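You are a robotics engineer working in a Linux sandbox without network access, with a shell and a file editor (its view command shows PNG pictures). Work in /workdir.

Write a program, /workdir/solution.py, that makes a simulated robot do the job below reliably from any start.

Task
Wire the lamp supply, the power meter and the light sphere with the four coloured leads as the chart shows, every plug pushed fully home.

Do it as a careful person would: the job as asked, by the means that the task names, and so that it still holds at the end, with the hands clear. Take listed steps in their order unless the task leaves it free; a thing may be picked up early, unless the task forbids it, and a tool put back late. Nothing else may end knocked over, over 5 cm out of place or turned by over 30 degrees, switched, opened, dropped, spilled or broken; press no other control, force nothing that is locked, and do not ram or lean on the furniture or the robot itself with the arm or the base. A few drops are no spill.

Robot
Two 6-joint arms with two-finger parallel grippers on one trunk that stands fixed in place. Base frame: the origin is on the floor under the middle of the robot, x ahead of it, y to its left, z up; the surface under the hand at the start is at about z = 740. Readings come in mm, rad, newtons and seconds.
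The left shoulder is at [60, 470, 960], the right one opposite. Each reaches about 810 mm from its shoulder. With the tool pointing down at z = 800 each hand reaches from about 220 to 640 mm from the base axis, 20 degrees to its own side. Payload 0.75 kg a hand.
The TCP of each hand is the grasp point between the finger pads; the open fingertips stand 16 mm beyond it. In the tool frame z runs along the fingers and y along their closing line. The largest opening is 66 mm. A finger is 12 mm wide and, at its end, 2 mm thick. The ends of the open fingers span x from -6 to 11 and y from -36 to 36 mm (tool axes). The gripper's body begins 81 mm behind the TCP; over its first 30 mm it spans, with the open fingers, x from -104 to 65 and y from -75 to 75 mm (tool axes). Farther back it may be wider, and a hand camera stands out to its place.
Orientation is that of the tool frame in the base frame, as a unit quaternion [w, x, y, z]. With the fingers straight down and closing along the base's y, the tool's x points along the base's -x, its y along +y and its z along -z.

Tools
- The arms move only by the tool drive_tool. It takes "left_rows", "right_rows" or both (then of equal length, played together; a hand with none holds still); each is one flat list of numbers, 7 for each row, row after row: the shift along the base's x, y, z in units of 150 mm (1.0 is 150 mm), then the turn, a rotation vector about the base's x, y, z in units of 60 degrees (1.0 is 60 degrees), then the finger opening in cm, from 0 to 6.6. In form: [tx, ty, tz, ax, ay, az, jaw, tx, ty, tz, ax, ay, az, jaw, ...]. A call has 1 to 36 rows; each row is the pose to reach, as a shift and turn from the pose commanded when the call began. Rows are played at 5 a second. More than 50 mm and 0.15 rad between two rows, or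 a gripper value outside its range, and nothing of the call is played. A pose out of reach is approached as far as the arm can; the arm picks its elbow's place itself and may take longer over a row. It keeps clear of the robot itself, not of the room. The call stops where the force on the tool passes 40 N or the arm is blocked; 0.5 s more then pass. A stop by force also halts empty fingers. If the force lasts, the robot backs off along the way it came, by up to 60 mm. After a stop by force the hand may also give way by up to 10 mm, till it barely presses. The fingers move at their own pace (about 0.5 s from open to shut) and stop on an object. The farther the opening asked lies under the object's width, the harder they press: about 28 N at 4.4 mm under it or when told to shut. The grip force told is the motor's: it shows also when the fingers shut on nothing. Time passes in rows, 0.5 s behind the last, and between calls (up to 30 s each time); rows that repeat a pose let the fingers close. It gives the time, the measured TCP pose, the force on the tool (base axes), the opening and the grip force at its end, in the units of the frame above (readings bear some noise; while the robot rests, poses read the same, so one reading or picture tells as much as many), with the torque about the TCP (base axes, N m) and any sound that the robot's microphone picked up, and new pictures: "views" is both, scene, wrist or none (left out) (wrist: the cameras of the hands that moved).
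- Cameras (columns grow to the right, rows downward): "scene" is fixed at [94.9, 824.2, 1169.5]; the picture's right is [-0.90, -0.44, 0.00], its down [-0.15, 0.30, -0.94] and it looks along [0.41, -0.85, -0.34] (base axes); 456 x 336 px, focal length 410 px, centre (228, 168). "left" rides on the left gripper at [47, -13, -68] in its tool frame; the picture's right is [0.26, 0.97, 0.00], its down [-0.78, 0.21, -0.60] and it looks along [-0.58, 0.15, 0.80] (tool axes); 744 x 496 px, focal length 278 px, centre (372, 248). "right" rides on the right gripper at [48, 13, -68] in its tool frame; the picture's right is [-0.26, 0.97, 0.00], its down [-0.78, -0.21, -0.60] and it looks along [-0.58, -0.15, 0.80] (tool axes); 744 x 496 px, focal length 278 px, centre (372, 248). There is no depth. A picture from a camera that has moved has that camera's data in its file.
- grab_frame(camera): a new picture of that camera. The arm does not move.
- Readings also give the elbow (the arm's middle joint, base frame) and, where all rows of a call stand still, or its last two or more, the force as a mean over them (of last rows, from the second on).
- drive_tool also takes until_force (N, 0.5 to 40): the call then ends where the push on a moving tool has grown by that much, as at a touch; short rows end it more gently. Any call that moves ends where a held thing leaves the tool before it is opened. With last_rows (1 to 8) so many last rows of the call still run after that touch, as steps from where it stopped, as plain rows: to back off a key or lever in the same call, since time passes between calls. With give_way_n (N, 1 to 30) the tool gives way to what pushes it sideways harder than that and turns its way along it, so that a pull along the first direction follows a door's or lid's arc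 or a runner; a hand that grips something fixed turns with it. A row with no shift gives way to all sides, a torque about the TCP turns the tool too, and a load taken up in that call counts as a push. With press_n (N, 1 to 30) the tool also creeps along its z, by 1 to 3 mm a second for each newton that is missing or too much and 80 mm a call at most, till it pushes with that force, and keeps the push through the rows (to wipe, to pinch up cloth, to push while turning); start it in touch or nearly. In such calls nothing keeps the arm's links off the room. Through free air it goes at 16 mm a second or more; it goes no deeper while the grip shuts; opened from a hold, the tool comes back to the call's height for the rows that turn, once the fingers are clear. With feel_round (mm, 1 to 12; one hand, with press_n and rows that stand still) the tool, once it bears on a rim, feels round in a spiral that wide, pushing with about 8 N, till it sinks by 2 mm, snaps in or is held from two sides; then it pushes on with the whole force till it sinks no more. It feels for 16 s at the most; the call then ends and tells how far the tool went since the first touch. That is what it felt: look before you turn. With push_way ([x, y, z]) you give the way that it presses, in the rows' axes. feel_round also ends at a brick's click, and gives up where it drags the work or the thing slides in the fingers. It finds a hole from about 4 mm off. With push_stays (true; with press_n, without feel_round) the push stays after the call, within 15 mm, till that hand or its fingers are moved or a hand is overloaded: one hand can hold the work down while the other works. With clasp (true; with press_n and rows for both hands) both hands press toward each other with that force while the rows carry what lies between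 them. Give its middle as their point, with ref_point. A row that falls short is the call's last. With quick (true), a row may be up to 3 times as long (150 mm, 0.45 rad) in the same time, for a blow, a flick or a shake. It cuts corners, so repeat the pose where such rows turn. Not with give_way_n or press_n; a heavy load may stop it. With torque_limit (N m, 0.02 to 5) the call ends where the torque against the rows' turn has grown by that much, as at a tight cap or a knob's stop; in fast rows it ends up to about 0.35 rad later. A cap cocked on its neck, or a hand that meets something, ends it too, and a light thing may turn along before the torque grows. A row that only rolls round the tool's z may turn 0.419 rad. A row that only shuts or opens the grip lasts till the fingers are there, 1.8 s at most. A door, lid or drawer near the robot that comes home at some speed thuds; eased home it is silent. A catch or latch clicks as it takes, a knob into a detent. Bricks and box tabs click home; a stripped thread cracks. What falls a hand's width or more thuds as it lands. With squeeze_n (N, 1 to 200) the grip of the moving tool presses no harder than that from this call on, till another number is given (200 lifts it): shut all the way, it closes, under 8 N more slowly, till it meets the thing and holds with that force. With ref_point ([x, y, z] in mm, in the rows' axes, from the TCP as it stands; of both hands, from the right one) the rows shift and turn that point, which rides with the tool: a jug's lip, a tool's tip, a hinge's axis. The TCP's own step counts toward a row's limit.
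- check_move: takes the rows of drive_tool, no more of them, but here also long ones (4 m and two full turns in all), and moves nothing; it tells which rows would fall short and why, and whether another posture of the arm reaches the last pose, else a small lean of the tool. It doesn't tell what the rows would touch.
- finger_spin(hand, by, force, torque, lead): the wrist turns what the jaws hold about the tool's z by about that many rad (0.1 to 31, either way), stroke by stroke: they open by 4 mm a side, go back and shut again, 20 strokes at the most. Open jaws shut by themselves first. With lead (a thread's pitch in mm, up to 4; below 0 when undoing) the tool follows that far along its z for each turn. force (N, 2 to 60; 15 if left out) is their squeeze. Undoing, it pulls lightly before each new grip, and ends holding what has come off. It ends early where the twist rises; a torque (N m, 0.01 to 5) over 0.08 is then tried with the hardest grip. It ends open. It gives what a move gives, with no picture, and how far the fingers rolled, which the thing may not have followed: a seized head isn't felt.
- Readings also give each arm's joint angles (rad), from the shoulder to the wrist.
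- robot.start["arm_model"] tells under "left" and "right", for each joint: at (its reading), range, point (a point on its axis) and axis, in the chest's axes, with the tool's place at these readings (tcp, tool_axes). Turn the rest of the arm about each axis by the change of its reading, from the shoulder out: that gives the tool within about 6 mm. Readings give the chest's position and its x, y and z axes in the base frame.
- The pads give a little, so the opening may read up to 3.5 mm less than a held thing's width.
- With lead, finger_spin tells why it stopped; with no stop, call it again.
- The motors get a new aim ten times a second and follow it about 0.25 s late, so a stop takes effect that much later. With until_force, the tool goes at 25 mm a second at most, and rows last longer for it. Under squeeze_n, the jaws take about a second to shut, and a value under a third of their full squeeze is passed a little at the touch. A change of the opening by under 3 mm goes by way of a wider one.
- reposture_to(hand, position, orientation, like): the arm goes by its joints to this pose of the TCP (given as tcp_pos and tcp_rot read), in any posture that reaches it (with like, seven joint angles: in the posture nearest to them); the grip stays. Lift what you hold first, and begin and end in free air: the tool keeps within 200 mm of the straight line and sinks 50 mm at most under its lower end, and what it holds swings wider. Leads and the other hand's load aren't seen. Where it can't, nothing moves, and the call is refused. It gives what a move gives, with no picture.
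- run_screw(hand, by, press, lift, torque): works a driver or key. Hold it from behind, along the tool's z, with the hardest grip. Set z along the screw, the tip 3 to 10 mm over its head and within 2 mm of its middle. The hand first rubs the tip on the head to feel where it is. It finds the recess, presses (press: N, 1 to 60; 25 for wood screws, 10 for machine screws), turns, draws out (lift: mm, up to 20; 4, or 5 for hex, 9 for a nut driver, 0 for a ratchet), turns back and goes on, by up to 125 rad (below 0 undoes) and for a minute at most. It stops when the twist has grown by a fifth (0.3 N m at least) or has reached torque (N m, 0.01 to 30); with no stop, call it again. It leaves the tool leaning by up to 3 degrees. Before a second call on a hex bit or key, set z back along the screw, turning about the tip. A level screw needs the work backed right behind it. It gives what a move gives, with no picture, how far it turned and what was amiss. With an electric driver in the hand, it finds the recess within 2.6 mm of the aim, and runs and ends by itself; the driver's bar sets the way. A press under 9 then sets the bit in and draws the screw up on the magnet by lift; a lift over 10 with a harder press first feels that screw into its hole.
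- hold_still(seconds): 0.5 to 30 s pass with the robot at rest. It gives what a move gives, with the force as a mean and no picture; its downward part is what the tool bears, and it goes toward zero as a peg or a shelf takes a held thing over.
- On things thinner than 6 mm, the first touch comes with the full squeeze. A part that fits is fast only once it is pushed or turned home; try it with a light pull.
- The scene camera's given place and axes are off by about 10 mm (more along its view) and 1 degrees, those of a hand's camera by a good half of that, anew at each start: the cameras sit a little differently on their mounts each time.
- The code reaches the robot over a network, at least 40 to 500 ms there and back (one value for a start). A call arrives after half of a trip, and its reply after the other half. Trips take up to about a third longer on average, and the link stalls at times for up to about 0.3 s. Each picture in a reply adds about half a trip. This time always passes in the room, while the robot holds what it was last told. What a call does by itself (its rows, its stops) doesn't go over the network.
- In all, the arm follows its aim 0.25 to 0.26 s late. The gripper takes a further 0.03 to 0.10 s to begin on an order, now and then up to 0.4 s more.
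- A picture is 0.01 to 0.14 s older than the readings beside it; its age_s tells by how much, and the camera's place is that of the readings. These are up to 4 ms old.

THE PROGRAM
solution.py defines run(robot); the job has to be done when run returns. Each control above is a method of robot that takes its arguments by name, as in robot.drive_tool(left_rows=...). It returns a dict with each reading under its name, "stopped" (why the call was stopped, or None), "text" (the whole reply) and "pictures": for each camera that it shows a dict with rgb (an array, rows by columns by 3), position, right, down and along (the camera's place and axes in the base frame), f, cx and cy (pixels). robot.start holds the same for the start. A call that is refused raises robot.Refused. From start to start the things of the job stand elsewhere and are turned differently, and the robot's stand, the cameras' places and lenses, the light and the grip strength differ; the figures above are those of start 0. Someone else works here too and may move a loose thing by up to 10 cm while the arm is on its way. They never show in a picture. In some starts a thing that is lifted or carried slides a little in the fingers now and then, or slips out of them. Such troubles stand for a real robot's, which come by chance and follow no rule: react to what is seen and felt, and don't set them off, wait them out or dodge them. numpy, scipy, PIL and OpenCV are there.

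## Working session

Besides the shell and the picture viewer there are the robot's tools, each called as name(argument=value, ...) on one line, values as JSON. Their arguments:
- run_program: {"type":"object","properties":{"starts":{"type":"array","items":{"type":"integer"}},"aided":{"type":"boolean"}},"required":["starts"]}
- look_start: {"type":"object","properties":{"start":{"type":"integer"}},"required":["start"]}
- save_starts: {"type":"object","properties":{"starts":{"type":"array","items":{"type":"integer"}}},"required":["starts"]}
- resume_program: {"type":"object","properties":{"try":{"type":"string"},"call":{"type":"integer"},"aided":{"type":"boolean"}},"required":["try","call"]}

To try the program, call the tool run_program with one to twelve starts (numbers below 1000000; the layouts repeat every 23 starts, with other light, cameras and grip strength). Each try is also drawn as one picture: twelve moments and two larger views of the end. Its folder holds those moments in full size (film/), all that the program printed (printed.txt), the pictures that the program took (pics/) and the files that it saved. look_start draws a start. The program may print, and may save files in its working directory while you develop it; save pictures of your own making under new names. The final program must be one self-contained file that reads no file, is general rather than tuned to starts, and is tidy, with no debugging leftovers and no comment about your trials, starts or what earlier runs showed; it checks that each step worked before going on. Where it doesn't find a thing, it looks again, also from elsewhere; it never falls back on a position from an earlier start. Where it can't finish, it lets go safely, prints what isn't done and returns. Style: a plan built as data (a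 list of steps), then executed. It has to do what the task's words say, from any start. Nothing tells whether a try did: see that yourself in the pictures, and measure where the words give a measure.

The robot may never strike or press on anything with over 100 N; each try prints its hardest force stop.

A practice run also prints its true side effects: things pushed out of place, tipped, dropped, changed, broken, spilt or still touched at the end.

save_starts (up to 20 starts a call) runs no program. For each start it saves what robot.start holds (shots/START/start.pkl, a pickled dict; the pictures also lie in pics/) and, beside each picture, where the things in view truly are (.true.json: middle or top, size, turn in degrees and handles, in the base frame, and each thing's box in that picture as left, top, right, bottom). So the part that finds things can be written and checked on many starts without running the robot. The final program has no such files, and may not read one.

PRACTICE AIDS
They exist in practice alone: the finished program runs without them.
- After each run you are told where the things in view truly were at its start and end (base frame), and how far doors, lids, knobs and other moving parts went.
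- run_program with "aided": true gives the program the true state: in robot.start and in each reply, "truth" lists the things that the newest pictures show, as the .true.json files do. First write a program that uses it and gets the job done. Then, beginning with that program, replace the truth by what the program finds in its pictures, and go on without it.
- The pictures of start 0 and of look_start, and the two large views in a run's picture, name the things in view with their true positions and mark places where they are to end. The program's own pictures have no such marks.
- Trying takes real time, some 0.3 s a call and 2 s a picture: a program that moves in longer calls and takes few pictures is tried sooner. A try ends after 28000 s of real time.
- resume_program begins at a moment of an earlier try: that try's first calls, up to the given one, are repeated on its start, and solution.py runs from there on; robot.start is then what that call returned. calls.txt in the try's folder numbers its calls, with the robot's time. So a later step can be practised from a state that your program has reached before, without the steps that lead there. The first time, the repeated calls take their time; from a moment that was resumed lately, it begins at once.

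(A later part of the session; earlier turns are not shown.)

```bash
cd /workdir && cat src/d_arm.py src/e_planning.py
```

```text
# ---------------------------------------------------------------- arms

def read_tool(reply, hand):
    w, x, y, z = reply[hand + "_tcp_rot"]
    return frame(reply[hand + "_tcp_pos"], Rotation.from_quat([x, y, z, w]).as_matrix())


def read_camera(picture):
    axes = np.transpose([picture["right"], picture["down"], picture["along"]])
    return frame(picture["position"], Rotation.from_matrix(axes).as_matrix())


def tool_pose(position, yaw=0.0, tilt=0.0, roll=0.0):
    """The tool with its fingers tilted forward from straight down."""
    return frame(position, turned(yaw, tilt, roll) @ FINGERS_DOWN)


HAND_POINTS = np.array([*itertools.product((-104, -60, -20, 20, 65), (-75, -37, 0, 37, 75), (-81, -111)),
                        *itertools.product((-55, 0, 55), (-55, 0, 55), (-150, -200, -250)),
                        *itertools.product((35, 62), (-28, 28), (-62,))], float)


def hand_clearance(tool, opening, boxes=CASES):
    """How far the hand, but for its fingertips, stays from the table, the sphere and the boxes."""
    fingers = np.concatenate(finger_solids(opening))
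    points = carry(tool, np.r_[HAND_POINTS, fingers[fingers[:, 2] < 0]])
    outside = np.maximum(boxes[:, 0] - points[:, None], points[:, None] - boxes[:, 1]).max(2)
    return min(outside.min(), points[:, 2].min(), np.linalg.norm(points - SPHERE_CENTRE, axis=1).min() - SPHERE_RADIUS)


class Arm:
    """One arm, moved in true poses of the bench frame.

    Each joint trails its command by its friction, so each is commanded that much ahead of where it is to be.
    """
    FRICTION = np.array([0.003, 0.014, 0.0105, 0.002, 0.005, 0.002])
    STICKING = np.array([0.007, 0.020, 0.015, 0.010, 0.010, 0.012])
    STIFFNESS = np.array([80, 220, 300, 70, 150, 60]) * 1000.0

    def __init__(self, robot, hand):
        self.robot, self.hand = robot, hand
        self.side = 1 if hand == "left" else -1
        self.chain = Chain(robot.start, hand)
        self.told_mount = inverse(read_tool(robot.start, hand)) @ read_camera(robot.start["pictures"][hand])
        self.calibration = Calibration(self.chain, self.told_mount)
        self.jaw = OPEN
        self.read(robot.start)
        self.aim = self.angles.copy()
        self.parked = False

    def read(self, reply):
        self.reply = reply
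        self.angles = self.chain.sharpen(reply[self.hand + "_joint angles"], read_tool(reply, self.hand))
        self.opening = reply[self.hand + "_grip_width"]
        self.force = np.array(reply.get(self.hand + "_mean force", reply[self.hand + "_force"]))

    @property
    def tool(self):
        return self.calibration.tool(self.angles)

    def look(self):
        """A picture from where the hand is."""
        picture = self.robot.grab_frame(camera=self.hand)["pictures"][self.hand]
        pose = read_camera(picture) @ inverse(self.told_mount)
        self.angles = self.chain.sharpen(self.reply[self.hand + "_joint angles"], pose)
        view = View(picture, self.angles, self.opening)
        self.calibration.place(view)
        return view

    def room(self, tool):
        """How far the joints stay from their ends in this pose (rad); below 0 if it is out of reach."""
        angles = self.calibration.angles(tool, self.chain.rest, margin=0.0)
        return -1.0 if angles is None else np.abs(angles[:, None] - self.chain.limits).min()

    def within_reach(self, tool):
        """This pose, drawn toward the arm's own side until it is easy to reach and clear of everything."""
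        home = carry(self.calibration.base(), [290, 300 * self.side, 0])
        for share in np.arange(0, 1, 0.06):
            pose = shifted(tool, (home - tool[:3, 3]) * [share, share, 0])
            if self.room(pose) > 0.06 and hand_clearance(pose, OPEN) > 20:
                return pose
        raise Trouble(f"the {self.hand} hand cannot get near {np.round(tool[:3, 3])}")

    def gaze(self, point, distance, tilt=15.0, yaw=0.0):
        """A pose from which the camera sees a point below the fingers."""
        tool = tool_pose((0, 0, 0), yaw, tilt)
        sight = self.calibration.mount[:3, 3] + distance * unit(np.array([-0.27, 0.07 * self.side, 1]))
        return self.within_reach(shifted(tool, point - carry(tool, sight)))

    def path(self, poses, pace=35.0, start=None):
        """Joint angles along straight lines through the poses, slowing at the end."""
        angles = self.angles if start is None else start
        poses = [self.calibration.tool(angles)] + list(poses)
        steps = np.array([difference(a, b) for a, b in zip(poses, poses[1:])])
        rows = np.maximum(np.linalg.norm(steps[:, :3], axis=1) / pace,
                          np.linalg.norm(steps[:, 3:], axis=1) / min(0.11, pace / 150))
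        marks = np.r_[0, np.cumsum(rows + 1e-6)]
        speeds = np.r_[0.5, np.ones(int(marks[-1])), 0.5, 0.2]
        track = []
        for at in np.interp(np.cumsum(speeds) / speeds.sum() * marks[-1], marks, np.arange(len(marks))):
            leg = min(int(at), len(steps) - 1)
            angles = self.solve(blend(poses[leg], poses[leg + 1], at - leg), angles)
            track.append(angles)
        return track

    def solve(self, tool, near):
        angles = self.calibration.angles(tool, near, margin=-0.02)
        if angles is None:
            raise Trouble(f"the {self.hand} hand cannot reach {np.round(tool[:3, 3])}")
        return angles

    def move(self, *poses, pace=35.0, jaw=None):
        self.follow(self.path(poses, pace), jaw)
        self.aim = self.angles + np.clip(self.aim - self.angles, -self.STICKING, self.STICKING)

    def follow(self, track, jaw=None):
        ahead, aims = np.clip(self.aim - self.angles, -self.FRICTION, self.FRICTION), []
        for before, angles in zip([self.angles] + track, track):
            ahead = np.clip(ahead + 20 * (angles - before), -self.FRICTION, self.FRICTION)
            aims.append(angles + ahead)
        self.command(aims, jaw)
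        if self.reply["stopped"]:
            raise Trouble(f"the {self.hand} hand met something on its way")

    def stroke(self, tool, run_up, jaw=None):
        """Draw back and come up to a pose, always in the same rhythm, so that friction acts the same each time."""
        shares = (0.6, 1, 1, 0.85, 0.6, 0.35, 0.15, 0.04, 0, 0)
        self.follow([self.solve(shifted(tool, -share * np.array(run_up)), self.angles) for share in shares], jaw)

    def push(self, shift, force, point):
        """Go on by a shift, and bear along x with that much more force at a point of the tool.

        The joints are not equally soft, so each is commanded ahead by its own share of the load.
        """
        pose, jacobian = self.chain.jacobian(self.angles)
        way = self.calibration.base()[0, :3]
        load = jacobian.T @ np.r_[way, np.cross(pose[:3, :3] @ point, way)] / self.STIFFNESS
        change = self.solve(shifted(self.tool, shift), self.angles) - self.angles + force * load
        shares = np.r_[np.linspace(0, 1, 3 + int(abs(shift[0]) / 2))[1:], 1, 1]
        self.command(self.aim + np.outer(shares, change))

    def relax(self):
        self.command([(self.aim + self.angles) / 2, self.angles, self.angles])

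    def grip(self, jaw):
        self.command([self.aim, self.aim], jaw)

    def command(self, aims, jaw=None):
        """Play joint aims as rows of the drive tool."""
        self.jaw, self.parked = self.jaw if jaw is None else jaw, False
        origin = last = self.chain.forward(self.aim)
        rows = []
        for count, aim in enumerate(np.clip(aims, *(self.chain.limits + [0.01, -0.01]).T), 1):
            goal = self.chain.forward(aim)
            step = difference(last, goal)
            parts = 1 + int(max(np.linalg.norm(step[:3]) / 48, np.linalg.norm(step[3:]) / 0.14))
            for part in range(1, parts + 1):
                pose = blend(last, goal, part / parts)
                rows += [*(pose[:3, 3] - origin[:3, 3]) / 150,
                         *rot_vector(pose[:3, :3] @ origin[:3, :3].T) / np.radians(60), self.jaw / 10]
            last, self.aim = goal, aim
            if len(rows) >= 7 * 30 or count == len(aims):
                self.read(self.robot.drive_tool(**{self.hand + "_rows": [float(value) for value in rows]}))
                if self.reply["stopped"] or any("out of reach" in key for key in self.reply):
                    self.aim = self.angles.copy()
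                    return
                origin, rows = goal, []


# ---------------------------------------------------------------- planning

GRASP_OPENING = 24.0
TIP_GAP = 1.5
CARRY_HEIGHT = 72.0


@dataclass
class Grasp:
    """How an arm takes a lying plug: the fingers' tilt along it, their roll about it, and from which end."""
    arm: Arm
    tilt: float
    roll: float = 0.0
    yaw: float = 0.0
    cost: float = 0.0

    def tool(self, plug, along=-3.0):
        """The tool's pose with the fingertips beside the plug's body, nearly down to its underside."""
        axes = turned(0, self.tilt) @ FINGERS_DOWN
        tips = frame(-np.array([(axes @ PAD_MIDDLE)[0], 0, (axes @ [8.3, 0, 16])[2] + BODY_HALF[2]]), axes)
        rise = max(TIP_GAP, 0.5 * GRASP_OPENING * np.sin(np.radians(abs(self.roll))))
        return plug @ frame((along, 0, rise), turned(self.yaw, 0, self.roll)) @ tips

    def above(self, plug):
        return shifted(self.tool(plug), level(plug)[:3, :3] @ turned(self.yaw) @ [-18, 0, 30])


def pose_cost(arm, tools, boxes):
    """What speaks against these poses: joints near their ends and little room round the hand."""
    clearance = min(hand_clearance(tool, GRASP_OPENING, boxes) for tool in tools)
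    room = min(arm.room(tool) for tool in tools) if clearance > 4 else -1
    return np.inf if room < 0.04 else max(0, 0.2 - room) * 12 + max(0, 14 - clearance) / 8


def tilt_cost(tilt):
    return abs(tilt - 23) / 12


def best_grasp(arm, tilt, plug, boxes, yaw=0.0):
    best = Grasp(arm, tilt, cost=np.inf)
    for roll in (0, -10, 10, -20, 20, -28, 28):
        grasp = Grasp(arm, tilt, roll, yaw, (roll / 14) ** 2)
        if grasp.cost < best.cost:
            grasp.cost += pose_cost(arm, (grasp.tool(plug), grasp.above(plug)), boxes)
            best = min(best, grasp, key=lambda option: option.cost)
    return best


def best_roll(arm, held, socket):
    """The cost and the roll about the pin with which an arm best puts a plug, held like this, into a socket."""
    best = (np.inf, 0.0)
    for roll in -arm.side * np.array([0, 8, 16, 24, 32]):
        if (roll / 22) ** 2 < best[0]:
            tools = [plug_in(socket, depth, roll) @ inverse(held) for depth in (-25, PIN_LENGTH + 3)]
            best = min(best, ((roll / 22) ** 2 + pose_cost(arm, tools, CASES), roll))
    across = abs(carry(arm.calibration.base(), arm.chain.points[0])[1] - SOCKET_Y[socket])
    return best[0] + max(0, across - 400) / 60, best[1]


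def direct_grasp(arms, plug, socket, boxes):
    """The best grasp with which a plug can go straight into a socket, or None."""
    best = None
    for arm, tilt in itertools.product(arms, (23, 29, 35, 41, 15)):
        cost = tilt_cost(tilt) + best_roll(arm, inverse(Grasp(arm, tilt).tool(np.eye(4))), socket)[0]
        if cost < (best.cost if best else 6):
            grasp = best_grasp(arm, tilt, plug, boxes)
            grasp.cost += cost
            best = grasp if grasp.cost < (best.cost if best else 6) else best
    return best


def cable_course(plug, other):
    """Roughly where the cable between two plugs runs, seen from above."""
    ends = [carry(pose, (RELIEF_END, 0, 0))[:2] for pose in (plug, other)]
    t = np.linspace(0, 1, 33)[:, None]
    for bulge in range(240, -1, -10):
        course = ((1 - t) ** 2 * ((1 + 2 * t) * ends[0] - 3 * t * bulge * plug[:2, 0])
                  + t ** 2 * ((3 - 2 * t) * ends[1] - 3 * (1 - t) * bulge * other[:2, 0]))
        if np.linalg.norm(np.diff(course, axis=0), axis=1).sum() <= CABLE_LENGTH:
            break
    return np.r_[[plug[:2, 3]], course, [other[:2, 3]]]


def nearness(plug, points, within):
    return max(0.0, 1 - np.linalg.norm(points - plug[:2, 3], axis=1).min() / within)


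def in_front_of(socket):
    return np.array([(x, SOCKET_Y[socket]) for x in range(-120, 0, 10)])


def other_end(socket):
    return sum(LEAD_SOCKETS[SOCKET_COLOUR[socket]]) - socket


def best_order(lying, seated):
    """The order of the sockets in which the leads get least in each other's way. lying is {socket: its plug}."""
    @functools.cache
    def course(colour, done):
        ends = [plug_in(k, PIN_LENGTH) if k in done else lying.get(k) for k in LEAD_SOCKETS[colour]]
        return np.full((1, 2), np.inf) if any(end is None for end in ends) else cable_course(*ends)

    def step_cost(socket, done):
        plug, partner = lying[socket], other_end(socket)
        cost = sum(3 * nearness(plug, in_front_of(k), 45) for k in done)
        cost += sum(2 * nearness(plug, course(colour, done & frozenset(sockets)), 35)
                    for colour, sockets in LEAD_SOCKETS.items() if socket not in sockets)
        if partner in lying and partner not in done:
            span = (lying[partner][1, 3] - SOCKET_Y[socket]) * np.sign(socket - partner)
            cost += max(0, span - 220) / 60 + min(3, max(0, 70 - span) / 30)
        return cost

    @functools.cache
    def rest(done, last):
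        options = []
        for socket in set(lying) - done:
            cost, order = rest(done | {socket}, socket)
            detour = 0 if last is None else abs(SOCKET_Y[socket] - SOCKET_Y[last]) / 2000
            options.append((cost + step_cost(socket, done) + detour, [socket] + order))
        return min(options, default=(0, []))

    return rest(frozenset(seated), None)[1]
```

```bash
cd /workdir && cat src/f_job.py
```

```text
# ---------------------------------------------------------------- the job

# Places to look from, for the left hand (mirrored for the right): x, y, z, yaw, tilt.
FIRST_LOOKS = [(-175, 110, 155, 0, 45), (-200, 60, 140, -10, 50), (-170, 200, 160, -15, 48), (-210, 160, 130, 10, 50)]
FURTHER_LOOKS = [(-150, 90, 120, -15, 25), (-130, 220, 110, 15, 30), (-160, 170, 190, 0, 0), (-190, 310, 220, 0, 0),
                 (-190, 40, 220, -10, 0)]
SURE = 0.62
HOME = PIN_LENGTH - 1.5
RUN_UP = (18, 0, 0)


def spiral(count):
    """Where to aim, beside the middle of a socket, after so many well aimed misses."""
    return 0.6 * np.sqrt(max(count - 1, 0)) * np.array([0, np.sin(2.4 * count), np.cos(2.4 * count)])


@dataclass
class Sighting:
    """A plug that was seen lying on the table."""
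    pose: np.ndarray
    trust: float


@dataclass
class Hold:
    """A plug between the fingers, with its pose in the tool frame."""
    socket: int
    grasp: Grasp
    pose: np.ndarray

    @property
    def arm(self):
        return self.grasp.arm

    @property
    def colour(self):
        return SOCKET_COLOUR[self.socket]

    @property
    def axis(self):
        """The plug's pose in the tool frame, without any roll between the pads."""
        return self.pose @ frame(axes=rot([difference(self.pose, between_pads(self.pose))[3], 0, 0]))

    @property
    def plug(self):
        return self.arm.tool @ self.axis

    def tool_for(self, plug):
        return plug @ inverse(self.axis)

    def check(self):
        """See how the plug lies in the fingers now. Gives the picture."""
        view = self.arm.look()
        plug = find_held_plug(view, self.colour, view.tool @ self.pose) if self.arm.opening > 10 else None
        if plug is None:
            raise Trouble(f"the {self.colour} plug is not properly in the fingers")
        seen = inverse(view.tool) @ plug
        slid = np.linalg.norm(pin_tip(seen) - pin_tip(self.pose)) > 1 or abs(difference(self.pose, seen)[3]) > 0.1
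        self.pose = seen if slid else blend(self.pose, seen, 0.5)
        return view

    def roll_for_socket(self):
        """The roll about the pin with which the plug goes in; Trouble if it is not held well enough for that."""
        cost, roll = best_roll(self.arm, self.axis, self.socket)
        pads = carry(inverse(self.axis), PAD_MIDDLE)
        if cost == np.inf or not -14 < pads[0] < 6.5 or abs(pads[1]) > 1.5 or pads[2] > 5:
            raise Trouble(f"the {self.colour} plug sits badly in the fingers")
        return roll


class Job:
    def __init__(self, robot):
        self.arms = {hand: Arm(robot, hand) for hand in HANDS}
        self.ready = []
        self.lying = {colour: [] for colour in WIRING}
        self.depths = {}
        self.hold = None

    def undone(self):
        return [socket for socket in range(len(SOCKETS)) if self.depths.get(socket, 0) < HOME]

    # ------------------------------------------------------------ moving about

    def boxes(self):
        """The instruments and the plugs in their sockets."""
        plugs = [socket_point(socket) + [(-45, -9, -9), (0, 9, 9)] for socket in self.depths]
        return np.array([*CASES, *plugs])

    def travel(self, arm, tool, jaw=OPEN):
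        """Take an empty hand to a pose, over the leads and away from the instruments; the other arm makes room."""
        for other in self.arms.values():
            if other is not arm:
                self.park(other.hand)
        arm.move(*self.way_round(arm, tool), tool, jaw=jaw)

    def way_round(self, arm, tool):
        if apart(arm.tool, tool) < 30:
            return []
        raised = [shifted(pose, np.array([-0.4, 0, 1]) * max(0, 90 - pose[2, 3])) for pose in (arm.tool, tool)]
        middle = [arm.within_reach(blend(*raised, share)) for share in (0.25, 0.5, 0.75)]
        return [pose if arm.room(pose) > 0.03 else arm.within_reach(pose) for pose in (raised[0], *middle, raised[1])]

    def park(self, hand):
        arm = self.arms[hand]
        if not arm.parked:
            tool = arm.calibration.base() @ tool_pose((290, 400 * arm.side, 1000), 0, 10)
            arm.move(*self.way_round(arm, tool), tool, pace=45, jaw=OPEN)
            arm.parked = True

    # ------------------------------------------------------------ looking

    def calibrate(self, hand):
        """Find the row of sockets, and from it how this arm and its camera truly stand."""
        arm, views = self.arms[hand], []
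        calibration = arm.calibration
        calibration.restart(self.ready[0].calibration.values[:2] if self.ready else None)

        def look(x, y, z, yaw, tilt):
            self.travel(arm, arm.within_reach(tool_pose((x, y * arm.side, z), yaw * arm.side, tilt)))
            views.append(arm.look())
            if len(views) in (1, 4):
                calibration.mount = fit_mount(views, arm.told_mount)
            calibration.place(views[-1])
            return views[-1], find_rings(views[-1])

        for place in FIRST_LOOKS:
            named = name_rings(*look(*place))
            if named:
                break
        else:
            raise Trouble(f"the {hand} camera does not find the row of sockets")
        misfit = calibration.add(views[-1], named)
        for place in FURTHER_LOOKS:
            named = match_rings(*look(*place), 25)
            misfit = calibration.add(views[-1], named) if named else misfit
        if misfit > 1.2 or len(calibration.sightings) < 4:
            raise Trouble(f"the {hand} camera's pictures of the sockets do not agree")
        self.ready.append(arm)
        for view in views:
            calibration.place(view)
            self.observe(view)

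    def missing(self, colour):
        return sum(socket not in self.depths for socket in LEAD_SOCKETS[colour])

    def known(self, colour, trust=SURE):
        """The plugs of a lead that are known to lie on the table, from left to right."""
        best = sorted(self.lying[colour], key=lambda seen: -seen.trust)[:self.missing(colour)]
        return sorted((seen.pose for seen in best if seen.trust > trust), key=lambda pose: -pose[1, 3])

    def observe(self, view):
        """Bring what is known of the lying plugs up to date. Gives what the picture shows: {colour: [pose]}."""
        sight, shown = table_in_sight(view, self.boxes()), {}
        for colour in filter(self.missing, WIRING):
            found = [Sighting(pose, trust) for trust, pose in LooseSearch(view, colour, sight).find_all()]
            for old in self.lying[colour]:
                same = [new for new in found if apart(new.pose, old.pose) < 14]
                body = view.project(carry(old.pose, [(x, 0, 3) for x in range(-20, 13, 4)]))
                gone = sample(sight, body).min() > 0.99 and sample(view.masks[colour], body).mean() < 0.3
                if same and same[0].pose[:3, 0] @ old.pose[:3, 0] > 0.9:
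                    same[0].trust = max(same[0].trust, old.trust)
                elif not gone and not (same and same[0].trust > min(SURE, old.trust)):
                    found = [new for new in found if all(new is not twin for twin in same)] + [old]
            fresh = [seen for seen in found if all(seen is not old for old in self.lying[colour])]
            self.lying[colour], shown[colour] = found, [seen.pose for seen in fresh if seen.trust > SURE]
        return shown

    def doubt(self, colour):
        for seen in self.lying[colour]:
            seen.trust = min(seen.trust, SURE)

    def look_at(self, point, distance, tilt=15.0, yaw=0.0):
        """A picture of a point, by the arm at work if that is near enough."""
        def handicap(arm):
            return -arm.side * carry(inverse(arm.calibration.base()), point)[1] + 160 * arm.parked

        arm = min(self.ready, key=handicap)
        self.travel(arm, arm.gaze(point, distance, tilt, yaw))
        return arm.look()

    def find(self, colour):
        """Look until a lead's loose plugs are known: first where they may be, then all over the table."""
        hints = sorted(self.lying[colour], key=lambda seen: -seen.trust)[:3]
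        middle = SOCKET_Y[LEAD_SOCKETS[colour]].mean()
        across = sorted(range(-420, 421, 140), key=lambda y: (y * middle < 0, abs(y - middle)))
        looks = [(seen.pose[:3, 3], 230, 10, 0) for seen in hints]
        looks += [((x, y, 0), 260, tilt, 0) for y in across for x, tilt in ((-90, 15), (-210, -10))]
        looks += [(seen.pose[:3, 3], 190, 20, yaw) for seen in hints for yaw in (-35, 35)]
        for point, distance, tilt, yaw in looks:
            if len(self.known(colour)) == self.missing(colour):
                return self.known(colour)
            self.observe(self.look_at(np.array(point, float), distance, tilt, yaw))
        plugs = self.known(colour) or self.known(colour, 0.3)
        if not plugs:
            raise Trouble(f"no loose {colour} plug is to be seen")
        return plugs

    # ------------------------------------------------------------ taking and laying down

    def hover(self, colour, plug, grasp):
        """Bring the open hand over a loose plug. Gives a picture from there and the plug's pose in it."""
        for _ in range(4):
            if pose_cost(grasp.arm, [grasp.tool(resting(plug))], self.boxes()) == np.inf:
                raise Trouble(f"the {colour} plug needs another grasp")
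            self.travel(grasp.arm, grasp.above(resting(plug)), jaw=40)
            view = grasp.arm.look()
            shown = [pose for pose in self.observe(view)[colour] if apart(pose, plug) < 40]
            before, plug = plug, shown[0] if shown else LooseSearch(view, colour, view.clear).track(plug)
            if plug is None:
                self.doubt(colour)
                raise Trouble(f"the {colour} plug is not where it was")
            if apart(before, plug) < 12 and before[:3, 0] @ plug[:3, 0] > 0.96:
                break
        return view, plug

    def take(self, socket, plug, grasp):
        """Pick a plug up. The first stroke ends above it and shows by how much the arm misses."""
        arm, colour = grasp.arm, SOCKET_COLOUR[socket]
        view, plug = self.hover(colour, plug, grasp)
        along, correction = free_spot(view, colour, plug), np.zeros(3)
        self.doubt(colour)
        for height, most in ((12, 12), (0, 3), (0, 1.5), (0, 0)):
            goal = shifted(grasp.tool(resting(plug), along), (0, 0, height))
            arm.stroke(shifted(goal, correction), (0, 0, -20), jaw=GRASP_OPENING)
            view = arm.look()
            correction += np.clip((goal - view.tool)[:3, 3], -most, 12)
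            seen = LooseSearch(view, colour, view.clear).track(plug)
            plug = plug if seen is None else seen
            miss = (grasp.tool(resting(plug), along) - view.tool)[:3, 3]
            if np.linalg.norm(miss[:2]) < 3.5 and -1.8 < miss[2] < 2.5:
                break
        arm.grip(0)
        self.lying[colour] = [seen for seen in self.lying[colour] if apart(seen.pose, plug) > 20]
        self.lying[colour].append(Sighting(plug, 0.0))
        self.hold = Hold(socket, grasp, between_pads(inverse(arm.tool) @ plug))
        if arm.opening < 3 or arm.reply["stopped"]:
            raise Trouble(f"the fingers did not close on the {colour} plug")
        arm.move(shifted(arm.tool, (0, 0, 10)), shifted(grasp.above(resting(plug)), (0, 0, 8)), pace=14)

    def carry_to(self, goal):
        """Carry the held plug to a pose, over the other leads and clear of the plugs that are in."""
        def raised(plug):
            return shifted(plug, (min(0, -65 - plug[0, 3]), 0, CARRY_HEIGHT - plug[2, 3]))

        hold = self.hold
        way = [goal] if apart(hold.plug, goal) < 30 else [raised(hold.plug), raised(goal), goal]
        hold.arm.move(*map(hold.tool_for, way), pace=20)

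    def free_places(self, socket, plug):
        """Poses on the table for a plug that is bound for a socket, the best first."""
        colour = SOCKET_COLOUR[socket]
        ends = {lead: [plug_in(k, PIN_LENGTH) for k in sockets if k in self.depths] + self.known(lead, 0.5)
                for lead, sockets in LEAD_SOCKETS.items()}
        taken = [cable_course(*pair) for lead, pair in ends.items() if lead != colour and len(pair) == 2]
        taken += [in_front_of(k) for k in self.depths]
        partners = [end for end in ends[colour] if apart(end, plug) > 20]

        def cost(place):
            spans = [(partner[1, 3] - place[1, 3]) * np.sign(socket - other_end(socket)) for partner in partners]
            return (sum(4 * nearness(place, points, 45) for points in taken) + abs(heading(place)) / 40
                    + sum(max(0, span - 230, 70 - span) / 25 for span in spans)
                    + abs(place[1, 3] - SOCKET_Y[socket]) / 150 + abs(place[0, 3] + 90) / 150)

        return sorted((frame((x, SOCKET_Y[socket] + y, BODY_HALF[2]), turned(yaw)) for x in (-70, -105, -140, -175)
                       for y in range(-300, 301, 25) for yaw in (0, -30, 30, -70, 70)), key=cost)[:300]

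    def can_lay(self, grasp, plug, place):
        return (pose_cost(grasp.arm, [grasp.tool(place)], self.boxes()) < 1.6
                and grasp.arm.room(shifted(grasp.tool(blend(plug, place, 0.5)), (0, 0, 50))) > 0.03)

    def better_place(self, socket, plug):
        """A grasp and a pose on the table that bring a plug within one move of its socket, or at least nearer."""
        grasps = [best_grasp(arm, tilt, plug, self.boxes(), yaw) for arm in self.ready for yaw in (0, 180)
                  for tilt in (23, 5, 36, -12)]
        grasps = sorted((grasp for grasp in grasps if grasp.cost < np.inf),
                        key=lambda grasp: grasp.cost + tilt_cost(grasp.tilt) / 3 + grasp.yaw / 200)
        fallback = None
        for place in self.free_places(socket, plug):
            if apart(place, plug) > 40 or place[:3, 0] @ plug[:3, 0] < 0.8:
                grasp = next((grasp for grasp in grasps[:6] if self.can_lay(grasp, plug, place)), None)
                if grasp and direct_grasp(self.ready, place, socket, self.boxes()):
                    return grasp, place
                fallback = fallback or (grasp and (grasp, place))
        if not fallback:
            raise Trouble(f"the {SOCKET_COLOUR[socket]} plug lies where no hand can take it")
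        return fallback

    def lay_down(self, place):
        hold, arm = self.hold, self.hold.arm
        goal = hold.grasp.tool(place) @ hold.axis
        goal = shifted(goal, (0, 0, -min(carry(goal, np.r_[BODY, RELIEF, PIN])[:, 2].min(), 1)))
        self.carry_to(shifted(goal, (0, 0, 15)))
        arm.move(hold.tool_for(goal), pace=6)
        arm.grip(GRASP_OPENING)
        self.hold = None
        self.lying[hold.colour].append(Sighting(place, SURE))
        arm.move(shifted(arm.tool, (0, 0, 35)), pace=12)

    def let_go(self):
        """After a mishap: lay down what a hand holds, in a free place, and lift the hands clear."""
        hold = self.hold
        if hold and hold.arm.opening > 3:
            if pin_tip(hold.plug)[0] > -5 and hold.plug[2, 3] > 25:
                hold.arm.move(shifted(hold.arm.tool, (-25, 0, 0)), pace=6)
            places = (place for place in self.free_places(hold.socket, hold.plug)
                      if self.can_lay(hold.grasp, level(hold.plug), place))
            self.lay_down(next(places, shifted(level(hold.plug), (0, 0, BODY_HALF[2] - hold.plug[2, 3]))))
        elif hold:
            self.lying[hold.colour].append(Sighting(shifted(hold.plug, (0, 0, 7 - hold.plug[2, 3])), 0.1))
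        self.open_hands()

    def open_hands(self):
        self.hold = None
        for arm in self.ready:
            if arm.jaw == 0:
                arm.grip(GRASP_OPENING)
            if arm.tool[2, 3] < 60:
                arm.move(arm.tool @ frame((0, 0, -30)), pace=12)

    # ------------------------------------------------------------ plugging in

    def connect(self, socket):
        """Fetch the plug for a socket and push it home."""
        if socket not in self.depths:
            self.fetch(socket)
            self.insert(self.enter())
        if self.depths[socket] < HOME:
            self.push_home(socket)

    def fetch(self, socket):
        """Take the plug so that it can go into its socket; if it lies badly for that, first lay it elsewhere."""
        for _ in range(4):
            plug = self.find(SOCKET_COLOUR[socket])[0 if socket < other_end(socket) else -1]
            grasp = direct_grasp(self.ready, resting(plug), socket, self.boxes())
            if grasp:
                return self.take(socket, plug, grasp)
            grasp, place = self.better_place(socket, resting(plug))
            self.take(socket, plug, grasp)
            self.lay_down(place)
        raise Trouble(f"the {SOCKET_COLOUR[socket]} plug does not come within reach of its socket")

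    def enter(self):
        """Bring the pin of the held plug into the mouth of its socket. Gives the mouth's place."""
        hold, arm, socket = self.hold, self.hold.arm, self.hold.socket
        view, hole = hold.check(), socket_point(socket)
        roll = hold.roll_for_socket()

        def tool_at(depth):
            return hold.tool_for(shifted(plug_in(socket, depth, roll), hole - socket_point(socket)))

        self.carry_to(plug_in(socket, -30, roll))
        peek = shifted(tool_at(-16), best_peek(view, hold.pose, tool_at(-16), hole))
        arm.stroke(peek, RUN_UP)
        correction = (peek - arm.tool)[:3, 3]
        hole = find_hole(hold.check(), hole, hold.plug, 4.0)
        depth, misses = -4.0, 0
        for _ in range(24):
            hold.roll_for_socket()
            arm.stroke(shifted(tool_at(depth), correction), RUN_UP)
            hole = find_hole(hold.check(), hole, hold.plug, 2.0)
            tip = pin_tip(hold.plug) - hole
            if depth > 0 and np.linalg.norm(tip[1:] - spiral(misses)[1:]) < 1.5:
                arm.push((7.5 - np.clip(tip[0], 2, 4), 0, 0), 2, pin_tip(hold.pose))
                hold.check()
                if pin_tip(hold.plug)[0] > 5:
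                    return hole
                misses += 1
            error = spiral(misses) + [depth, 0, 0] - tip
            if depth < 0:
                correction += error * (1 if np.linalg.norm(error[1:]) > 1.2 else 0.7)
                depth = 3.5 if np.linalg.norm(error[1:]) < 1.2 else depth
            else:
                correction[1:] += 0.5 * np.clip(error[1:], -2.5, 2.5)
        raise Trouble(f"the {hold.colour} plug does not find the socket {SOCKETS[socket]}")

    def insert(self, hole):
        """Push the held plug on, keeping it in line with the socket, until it snaps in or goes no farther."""
        hold, arm = self.hold, self.hold.arm
        travel = PIN_LENGTH + 1 - pin_tip(hold.plug)[0]
        for force in (10, 3, 3):
            off_line = np.clip((hole - hold.plug[:3, 3])[1:], -3, 3)
            arm.push((travel, *0.7 * off_line), force, carry(hold.pose, (BODY_HALF[0], 0, 0)))
            if "snap" in arm.reply.get("heard", ""):
                break
            hold.check()
            if pin_tip(hold.plug)[0] < 8 or abs(pitch_of(hold.plug)) > 9:
                raise Trouble(f"the {hold.colour} plug jams in the mouth of {SOCKETS[hold.socket]}")
            if arm.reply["stopped"] or carry(inverse(hold.pose), PAD_MIDDLE)[0] > 7:
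                break
            travel = 1
        self.hold, self.depths[hold.socket] = None, 0.0
        self.release(arm, hold.socket)

    def release(self, arm, socket):
        """Let go of a plug in its socket, and see how deep it sits."""
        arm.relax()
        arm.grip(32)
        arm.move(arm.tool @ frame((0, 0, -35)), pace=12)
        self.judge(arm.look(), socket)

    def judge(self, view, socket):
        plug = find_seated_plug(view, SOCKET_COLOUR[socket], socket)
        for tilt, yaw in ((22, 0), (30, 25), (30, -25)):
            if plug is None or pin_tip(plug)[0] < HOME and not yaw:
                view = self.look_at(socket_point(socket) - [20, 0, 0], 150, tilt, yaw)
                plug = find_seated_plug(view, SOCKET_COLOUR[socket], socket)
        if plug is None:
            self.depths.pop(socket, None)
            raise Trouble(f"there is no {SOCKET_COLOUR[socket]} plug in {SOCKETS[socket]}")
        self.depths[socket] = pin_tip(plug)[0]

    def push_home(self, socket):
        """Take a plug that is partly in by its neck, so that the fingers bear on its shoulder, and push."""
        options = [(arm, inverse(Grasp(arm, tilt).tool(np.eye(4), -26))) for arm in self.ready for tilt in (23, 30, 37)]
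        arm, held = min(options, key=lambda option: best_roll(*option, socket)[0] + 0.5 * option[0].parked)
        plug = plug_in(socket, self.depths[socket], best_roll(arm, held, socket)[1])
        goal = wanted = plug @ inverse(held)
        self.travel(arm, goal @ frame((0, 0, -35)), jaw=32)
        for _ in range(4):
            arm.stroke(goal, 20 * goal[:3, 2], jaw=GRASP_OPENING)
            miss = (wanted - arm.tool)[:3, 3]
            if np.linalg.norm(miss) < 1.5:
                break
            goal = shifted(goal, np.clip(miss, -5, 5))
        arm.grip(0)
        for travel, force in ((PIN_LENGTH + 3 - self.depths[socket], 3), (1, 8), (1, 5), (0, 4)):
            if arm.opening < 3 or arm.reply["stopped"] or "snap" in arm.reply.get("heard", ""):
                break
            off_line = np.clip((wanted - arm.tool)[1:3, 3], -3, 3)
            arm.push((travel, *0.7 * off_line), force, carry(held, (-BODY_HALF[0], 0, 0)))
        self.release(arm, socket)
        if self.depths[socket] < HOME:
            raise Trouble(f"the plug in {SOCKETS[socket]} is not fully home")

    def inspect(self, socket):
        if socket not in self.depths:
            raise Trouble("it is still empty")
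        self.judge(self.look_at(socket_point(socket) - [20, 0, 0], 150, 22), socket)
```

```bash
cd /workdir && cat src/g_main.py devhead.py build.sh tr.sh lg.sh vv.py
```

```text
# ---------------------------------------------------------------- the plan

@dataclass
class Step:
    action: str
    target: object
    tries: int = 2

    def __str__(self):
        return f"{self.action} {SOCKETS[self.target] if self.target in SOCKET_COLOUR else self.target}"


PREPARATION = [Step("calibrate", hand) for hand in HANDS]
SURVEY = [Step("find", colour, tries=1) for colour in WIRING]
INSPECTION = [Step("inspect", socket, tries=1) for socket in range(len(SOCKETS))]
FINISH = [Step("park", hand) for hand in HANDS]
ROUNDS = 5


def wiring_plan(job):
    """The steps that are still needed, as things stand."""
    lying = {}
    for colour, sockets in LEAD_SOCKETS.items():
        lying.update(zip([socket for socket in sockets if socket not in job.depths], job.known(colour)))
    order = best_order(lying, job.depths)
    order += [socket for socket in job.undone() if socket not in order]
    return [Step("connect", socket, tries=3) for socket in order] + INSPECTION


def execute(robot, job, steps):
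    for step in steps:
        for _ in range(step.tries):
            try:
                getattr(job, step.action)(step.target)
                print(f"{step}: done")
                break
            except (Trouble, robot.Refused) as trouble:
                print(f"{step}: {trouble}")
                recover(robot, job)


def recover(robot, job):
    for way_out in (job.let_go, job.open_hands):
        try:
            return way_out()
        except (Trouble, robot.Refused) as trouble:
            print(f"letting go: {trouble}")


def run(robot):
    job = Job(robot)
    execute(robot, job, PREPARATION)
    for _ in range(ROUNDS):
        if job.ready and job.undone():
            execute(robot, job, SURVEY)
            execute(robot, job, wiring_plan(job))
    execute(robot, job, FINISH)
    for socket in job.undone():
        print(f"Not done: the {SOCKET_COLOUR[socket]} plug is not home in {SOCKETS[socket]}.")
    if not job.undone():
        print("All eight plugs are home.")


# ---- dev
import pickle,time,traceback,sys
np.set_printoptions(precision=1,suppress=True,linewidth=200)
VIEWS=[];CALLS=[];LIMIT=520
class Enough(Exception): pass
class Spy:
    def __init__(s,r):
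        s.r=r;s.start=r.start;s.Refused=r.Refused;s.n=0;s.truth=r.start.get('truth');s.base=set(r.start)|{'taken','truth','left_mean force','right_mean force','stops so far'}
    def __getattr__(s,k):
        def f(**a):
            if s.n>LIMIT: raise Enough()
            rep=getattr(s.r,k)(**a);s.n+=1
            if rep.get('truth'): s.truth=rep['truth']
            odd={k[:40]:rep[k] for k in rep if k not in s.base and 'allow a turn' not in k and 'stopped in' not in k}
            if odd or rep.get('stopped'): print('      !call',s.n,(rep.get('stopped') or '')[:80],odd or '')
            return rep
        return f
def ps(p):
    e=Rotation.from_matrix(p[:3,:3]).as_euler('ZYX',degrees=True)
    return f"({p[0,3]:.0f},{p[1,3]:.0f},{p[2,3]:.1f} y{e[0]:.0f} u{-e[1]:.0f} r{e[2]:.0f})"
def wrap(owner,name,after=None,before=None):
    old=owner[name] if isinstance(owner,dict) else getattr(owner,name)
    def new(*a,**k):
        if before: before(*a,**k)
        r=old(*a,**k)
        if after: after(r,*a,**k)
        return r
    owner.__setitem__(name,new) if isinstance(owner,dict) else setattr(owner,name,new)
def callers():
    f=sys._getframe();out=[]
    while f:
        if f.f_code.co_name in Job.__dict__: out.append(f.f_code.co_name)
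        f=f.f_back
    return out
def _look(v,a):
    v.id=len(VIEWS)
    VIEWS.append(dict(hand=a.hand,tag='<'.join(callers()[:2]),call=a.robot.n,rgb=cv2.imencode('.png',v.rgb.astype(np.uint8))[1],f=v.focal,angles=v.angles,opening=v.opening,tool=v.tool,mount=a.calibration.mount,truth=a.robot.truth,base=a.calibration.base(),force=a.force))
wrap(Arm,'look',_look)
wrap(Arm,'command',lambda r,a,aims,jaw=None:CALLS.append(dict(call=a.robot.n,hand=a.hand,tag=callers()[0],aims=np.array(aims),aim=a.aim,angles=a.angles,tool=a.tool,force=a.force,opening=a.opening)))
def _obs(r,job,v):
    VIEWS[v.id].update(tool=v.tool,mount=inverse(v.tool)@v.camera,plugs=sum(r.values(),[]),seated=dict(job.depths))
    if 'calibrate' not in callers(): print('    see',v.id,VIEWS[v.id]['tag'][:5],' '.join(c+''.join(map(ps,P)) for c,P in r.items() if P))
wrap(Job,'observe',_obs)
def _cal(r,job,h):
    c=job.arms[h].calibration;VIEWS[-1].update(values=c.values,chain=vars(c.chain))
    print('  CAL',h,c.values[:3],c.values[3:9]*1000,'mount',c.mount[:3,3],len(c.sightings))
wrap(Job,'calibrate',_cal)
wrap(Job,'take',lambda r,job,k,p,g:print('    GRIP',g.arm.opening,g.arm.reply[g.arm.hand+'_grasp_force']),lambda job,k,p,g:print('  TAKE',k,SOCKET_COLOUR[k],ps(p),g.arm.hand,'tilt',g.tilt,'roll',g.roll,'yaw',g.yaw,'cost %.1f'%g.cost,'call',g.arm.robot.n))
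wrap(Job,'lay_down',None,lambda job,g:print('  LAY',ps(g),'call',job.hold.arm.robot.n))
wrap(Job,'enter',None,lambda job:print('  ENTER',job.hold.socket,job.hold.arm.hand,np.array(best_roll(job.hold.arm,job.hold.axis,job.hold.socket)),'call',job.hold.arm.robot.n))
wrap(Job,'push_home',None,lambda job,k:print('  PUSH_HOME',k))
wrap(Job,'judge',lambda r,job,v,k:print('    depth',k,len(VIEWS)-1,'%.1f'%job.depths[k]))
wrap(globals(),'best_order',lambda r,l,s:print('ORDER',r,' '.join(f'{k}{ps(p)}' for k,p in l.items())))
def _held(r,v,c,e):
    VIEWS[v.id].update(plug=e if r is None else r,colour=c,expected=e)
    if r is None: print('    held',v.id,'NONE')
    else: print('    held',v.id,'m%.2f'%PlugSearch(v,c,v.clear,.5,True).edge_match(r),'slip',(difference(e,r)*[1,1,1,57,57,57])[[0,1,2,3,4]],'pads',carry(inverse(r)@v.tool,(3.4,0,12)),'up %.1f'%np.degrees(r[2,0]),'tip',pin_tip(r))
wrap(globals(),'find_held_plug',_held)
wrap(globals(),'find_hole',lambda r,v,e,p,reach:print('      hole',None if r is e else r[1:],'TIP',pin_tip(p)-r))
wrap(globals(),'find_seated_plug',lambda r,v,c,k:VIEWS[v.id].update(colour=c,socket=k,plugs=[] if r is None else [r]))
def _track(r,s,g):
    VIEWS[s.view.id].update(plugs=[] if r is None else [r],expected=g);print('    track',s.view.id,r is not None and ps(r))
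wrap(LooseSearch,'track',_track)
def _stroke(r,a,t,ru,jaw=None):
    if 'enter' not in callers(): print('    down err',(a.tool-t)[:3,3],'tips %.1f'%min(carry(a.tool,[(8.3,12,16),(8.3,-12,16),(-1.5,0,16)])[:,2]),'F',a.force)
wrap(Arm,'stroke',_stroke)
wrap(Arm,'push',lambda r,a,sh,f,p:print('    push',np.array(sh),f,'went',(a.tool-a.t0)[:3,3],'F',a.force),lambda a,sh,f,p:setattr(a,'t0',a.tool))
_run=run
def run(robot):
    robot=Spy(robot);t0=time.process_time()
    try: _run(robot)
    except Exception: traceback.print_exc()
    finally:
        print('cpu',round(time.process_time()-t0),'calls',robot.n,'views',len(VIEWS))
        pickle.dump(VIEWS,open('views.pkl','wb'));pickle.dump(CALLS,open('moves.pkl','wb'));print(' '*3000)
#!/bin/bash
# build.sh [dev parts]: src -> lib.py and solution.py (no argument: the final program)
cd /workdir
cat src/*.py > lib.py
cat lib.py "$@" > solution.py
python3 -m py_compile solution.py
#!/bin/bash
# tr.sh run-prefix: troubles per try
for d in runs/$1*; do echo "== ${d#runs/} $(grep -E '^cpu' $d/printed.txt) $(grep -c '  TAKE' $d/printed.txt) takes $(grep -c "snap" $d/printed.txt) snaps"; awk '/^    (held|see|track|depth)/{v=($1=="depth")?$3:$2} /^(connect|inspect|find|park|calibrate|letting|Not done|Traceback|[A-Za-z]*Error)|PUSH_HOME|!call.*(stopped|reach|thud)/ && !/: done$/ && !/still empty/{print "  v" v, substr($0,1,110)}' $d/printed.txt; done
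#!/bin/bash
# lg.sh run from to : log lines between two view ids
awk -v a=$2 -v b=$3 '/^    (held|see|track|depth)/{v=($1=="depth")?$3:$2} v>=a && v<=b' runs/$1/printed.txt | grep -v ": done$" | sed -E 's/\[ +/[/g; s/ +\]/]/g; s/  +/ /g; s/-0\.([] ])/0\1/g' | cut -c1-${4:-150}
import pickle,sys
from lib import *
np.set_printoptions(precision=1,suppress=True,linewidth=200)
_c={}
def load(run):
    if run not in _c:
        _c.clear();_c[run]=pickle.load(open(f'runs/{run}/views.pkl','rb'))
    return _c[run]
def mk(d):
    v=View(dict(rgb=cv2.imdecode(d['rgb'],1),f=d['f'],cx=372,cy=248),d['angles'],d['opening']);v.settle(d['tool'],d['mount']);v.d=d;return v
def draw(v,poses=(),sc=1,centre=None,size=None,label='',pts=()):
    im=v.rgb.astype(np.uint8)
    c=np.array([371.5,247.5]) if centre is None else np.array(centre);W,H=size or (int(744*sc),int(496*sc))
    A=np.array([[-sc,0,W/2+sc*c[0]],[0,-sc,H/2+sc*c[1]]]);im=cv2.warpAffine(im,A,(W,H),flags=cv2.INTER_CUBIC)
    dot=lambda u,col:cv2.circle(im,tuple(np.round(A@np.r_[u,1]).astype(int)),1,col,-1)
    for p in poses:
        for u in v.project(carry(p,plug_outline(v,p)[0])): dot(u,(255,255,255) if v.sees(u) else (255,0,255))
        dot(v.project(carry(p,[PIN_TIP,0,0])),(0,255,255))
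    for u in pts: dot(u,(255,255,0))
    cv2.putText(im,label,(3,14),0,0.45,(255,255,0),1);return im
def sheet(ims,cols,out='tmp/m.png'):
    ims=list(ims)
    while len(ims)%cols: ims.append(ims[0]*0)
    cv2.imwrite(out,np.vstack([np.hstack(ims[i:i+cols]) for i in range(0,len(ims),cols)])[...,::-1])
if __name__=='__main__':
    # vv.py run cols scale ids...   scale>1: crop round the fingertips
    D=load(sys.argv[1]);sc=float(sys.argv[3]);ims=[]
    for i in sys.argv[4:]:
        if '_start' in i: D=load(i);continue
        d=D[int(i)];v=mk(d)
        ims.append(draw(v,[d['plug']] if 'plug' in d else d.get('plugs',[]),sc,*((v.project(carry(v.tool,[-2,0,12])),(int(150*sc),int(170*sc))) if sc>1 else (None,None)),label=f"{i} {d['tag']}"))
    sheet(ims,int(sys.argv[2]))
```

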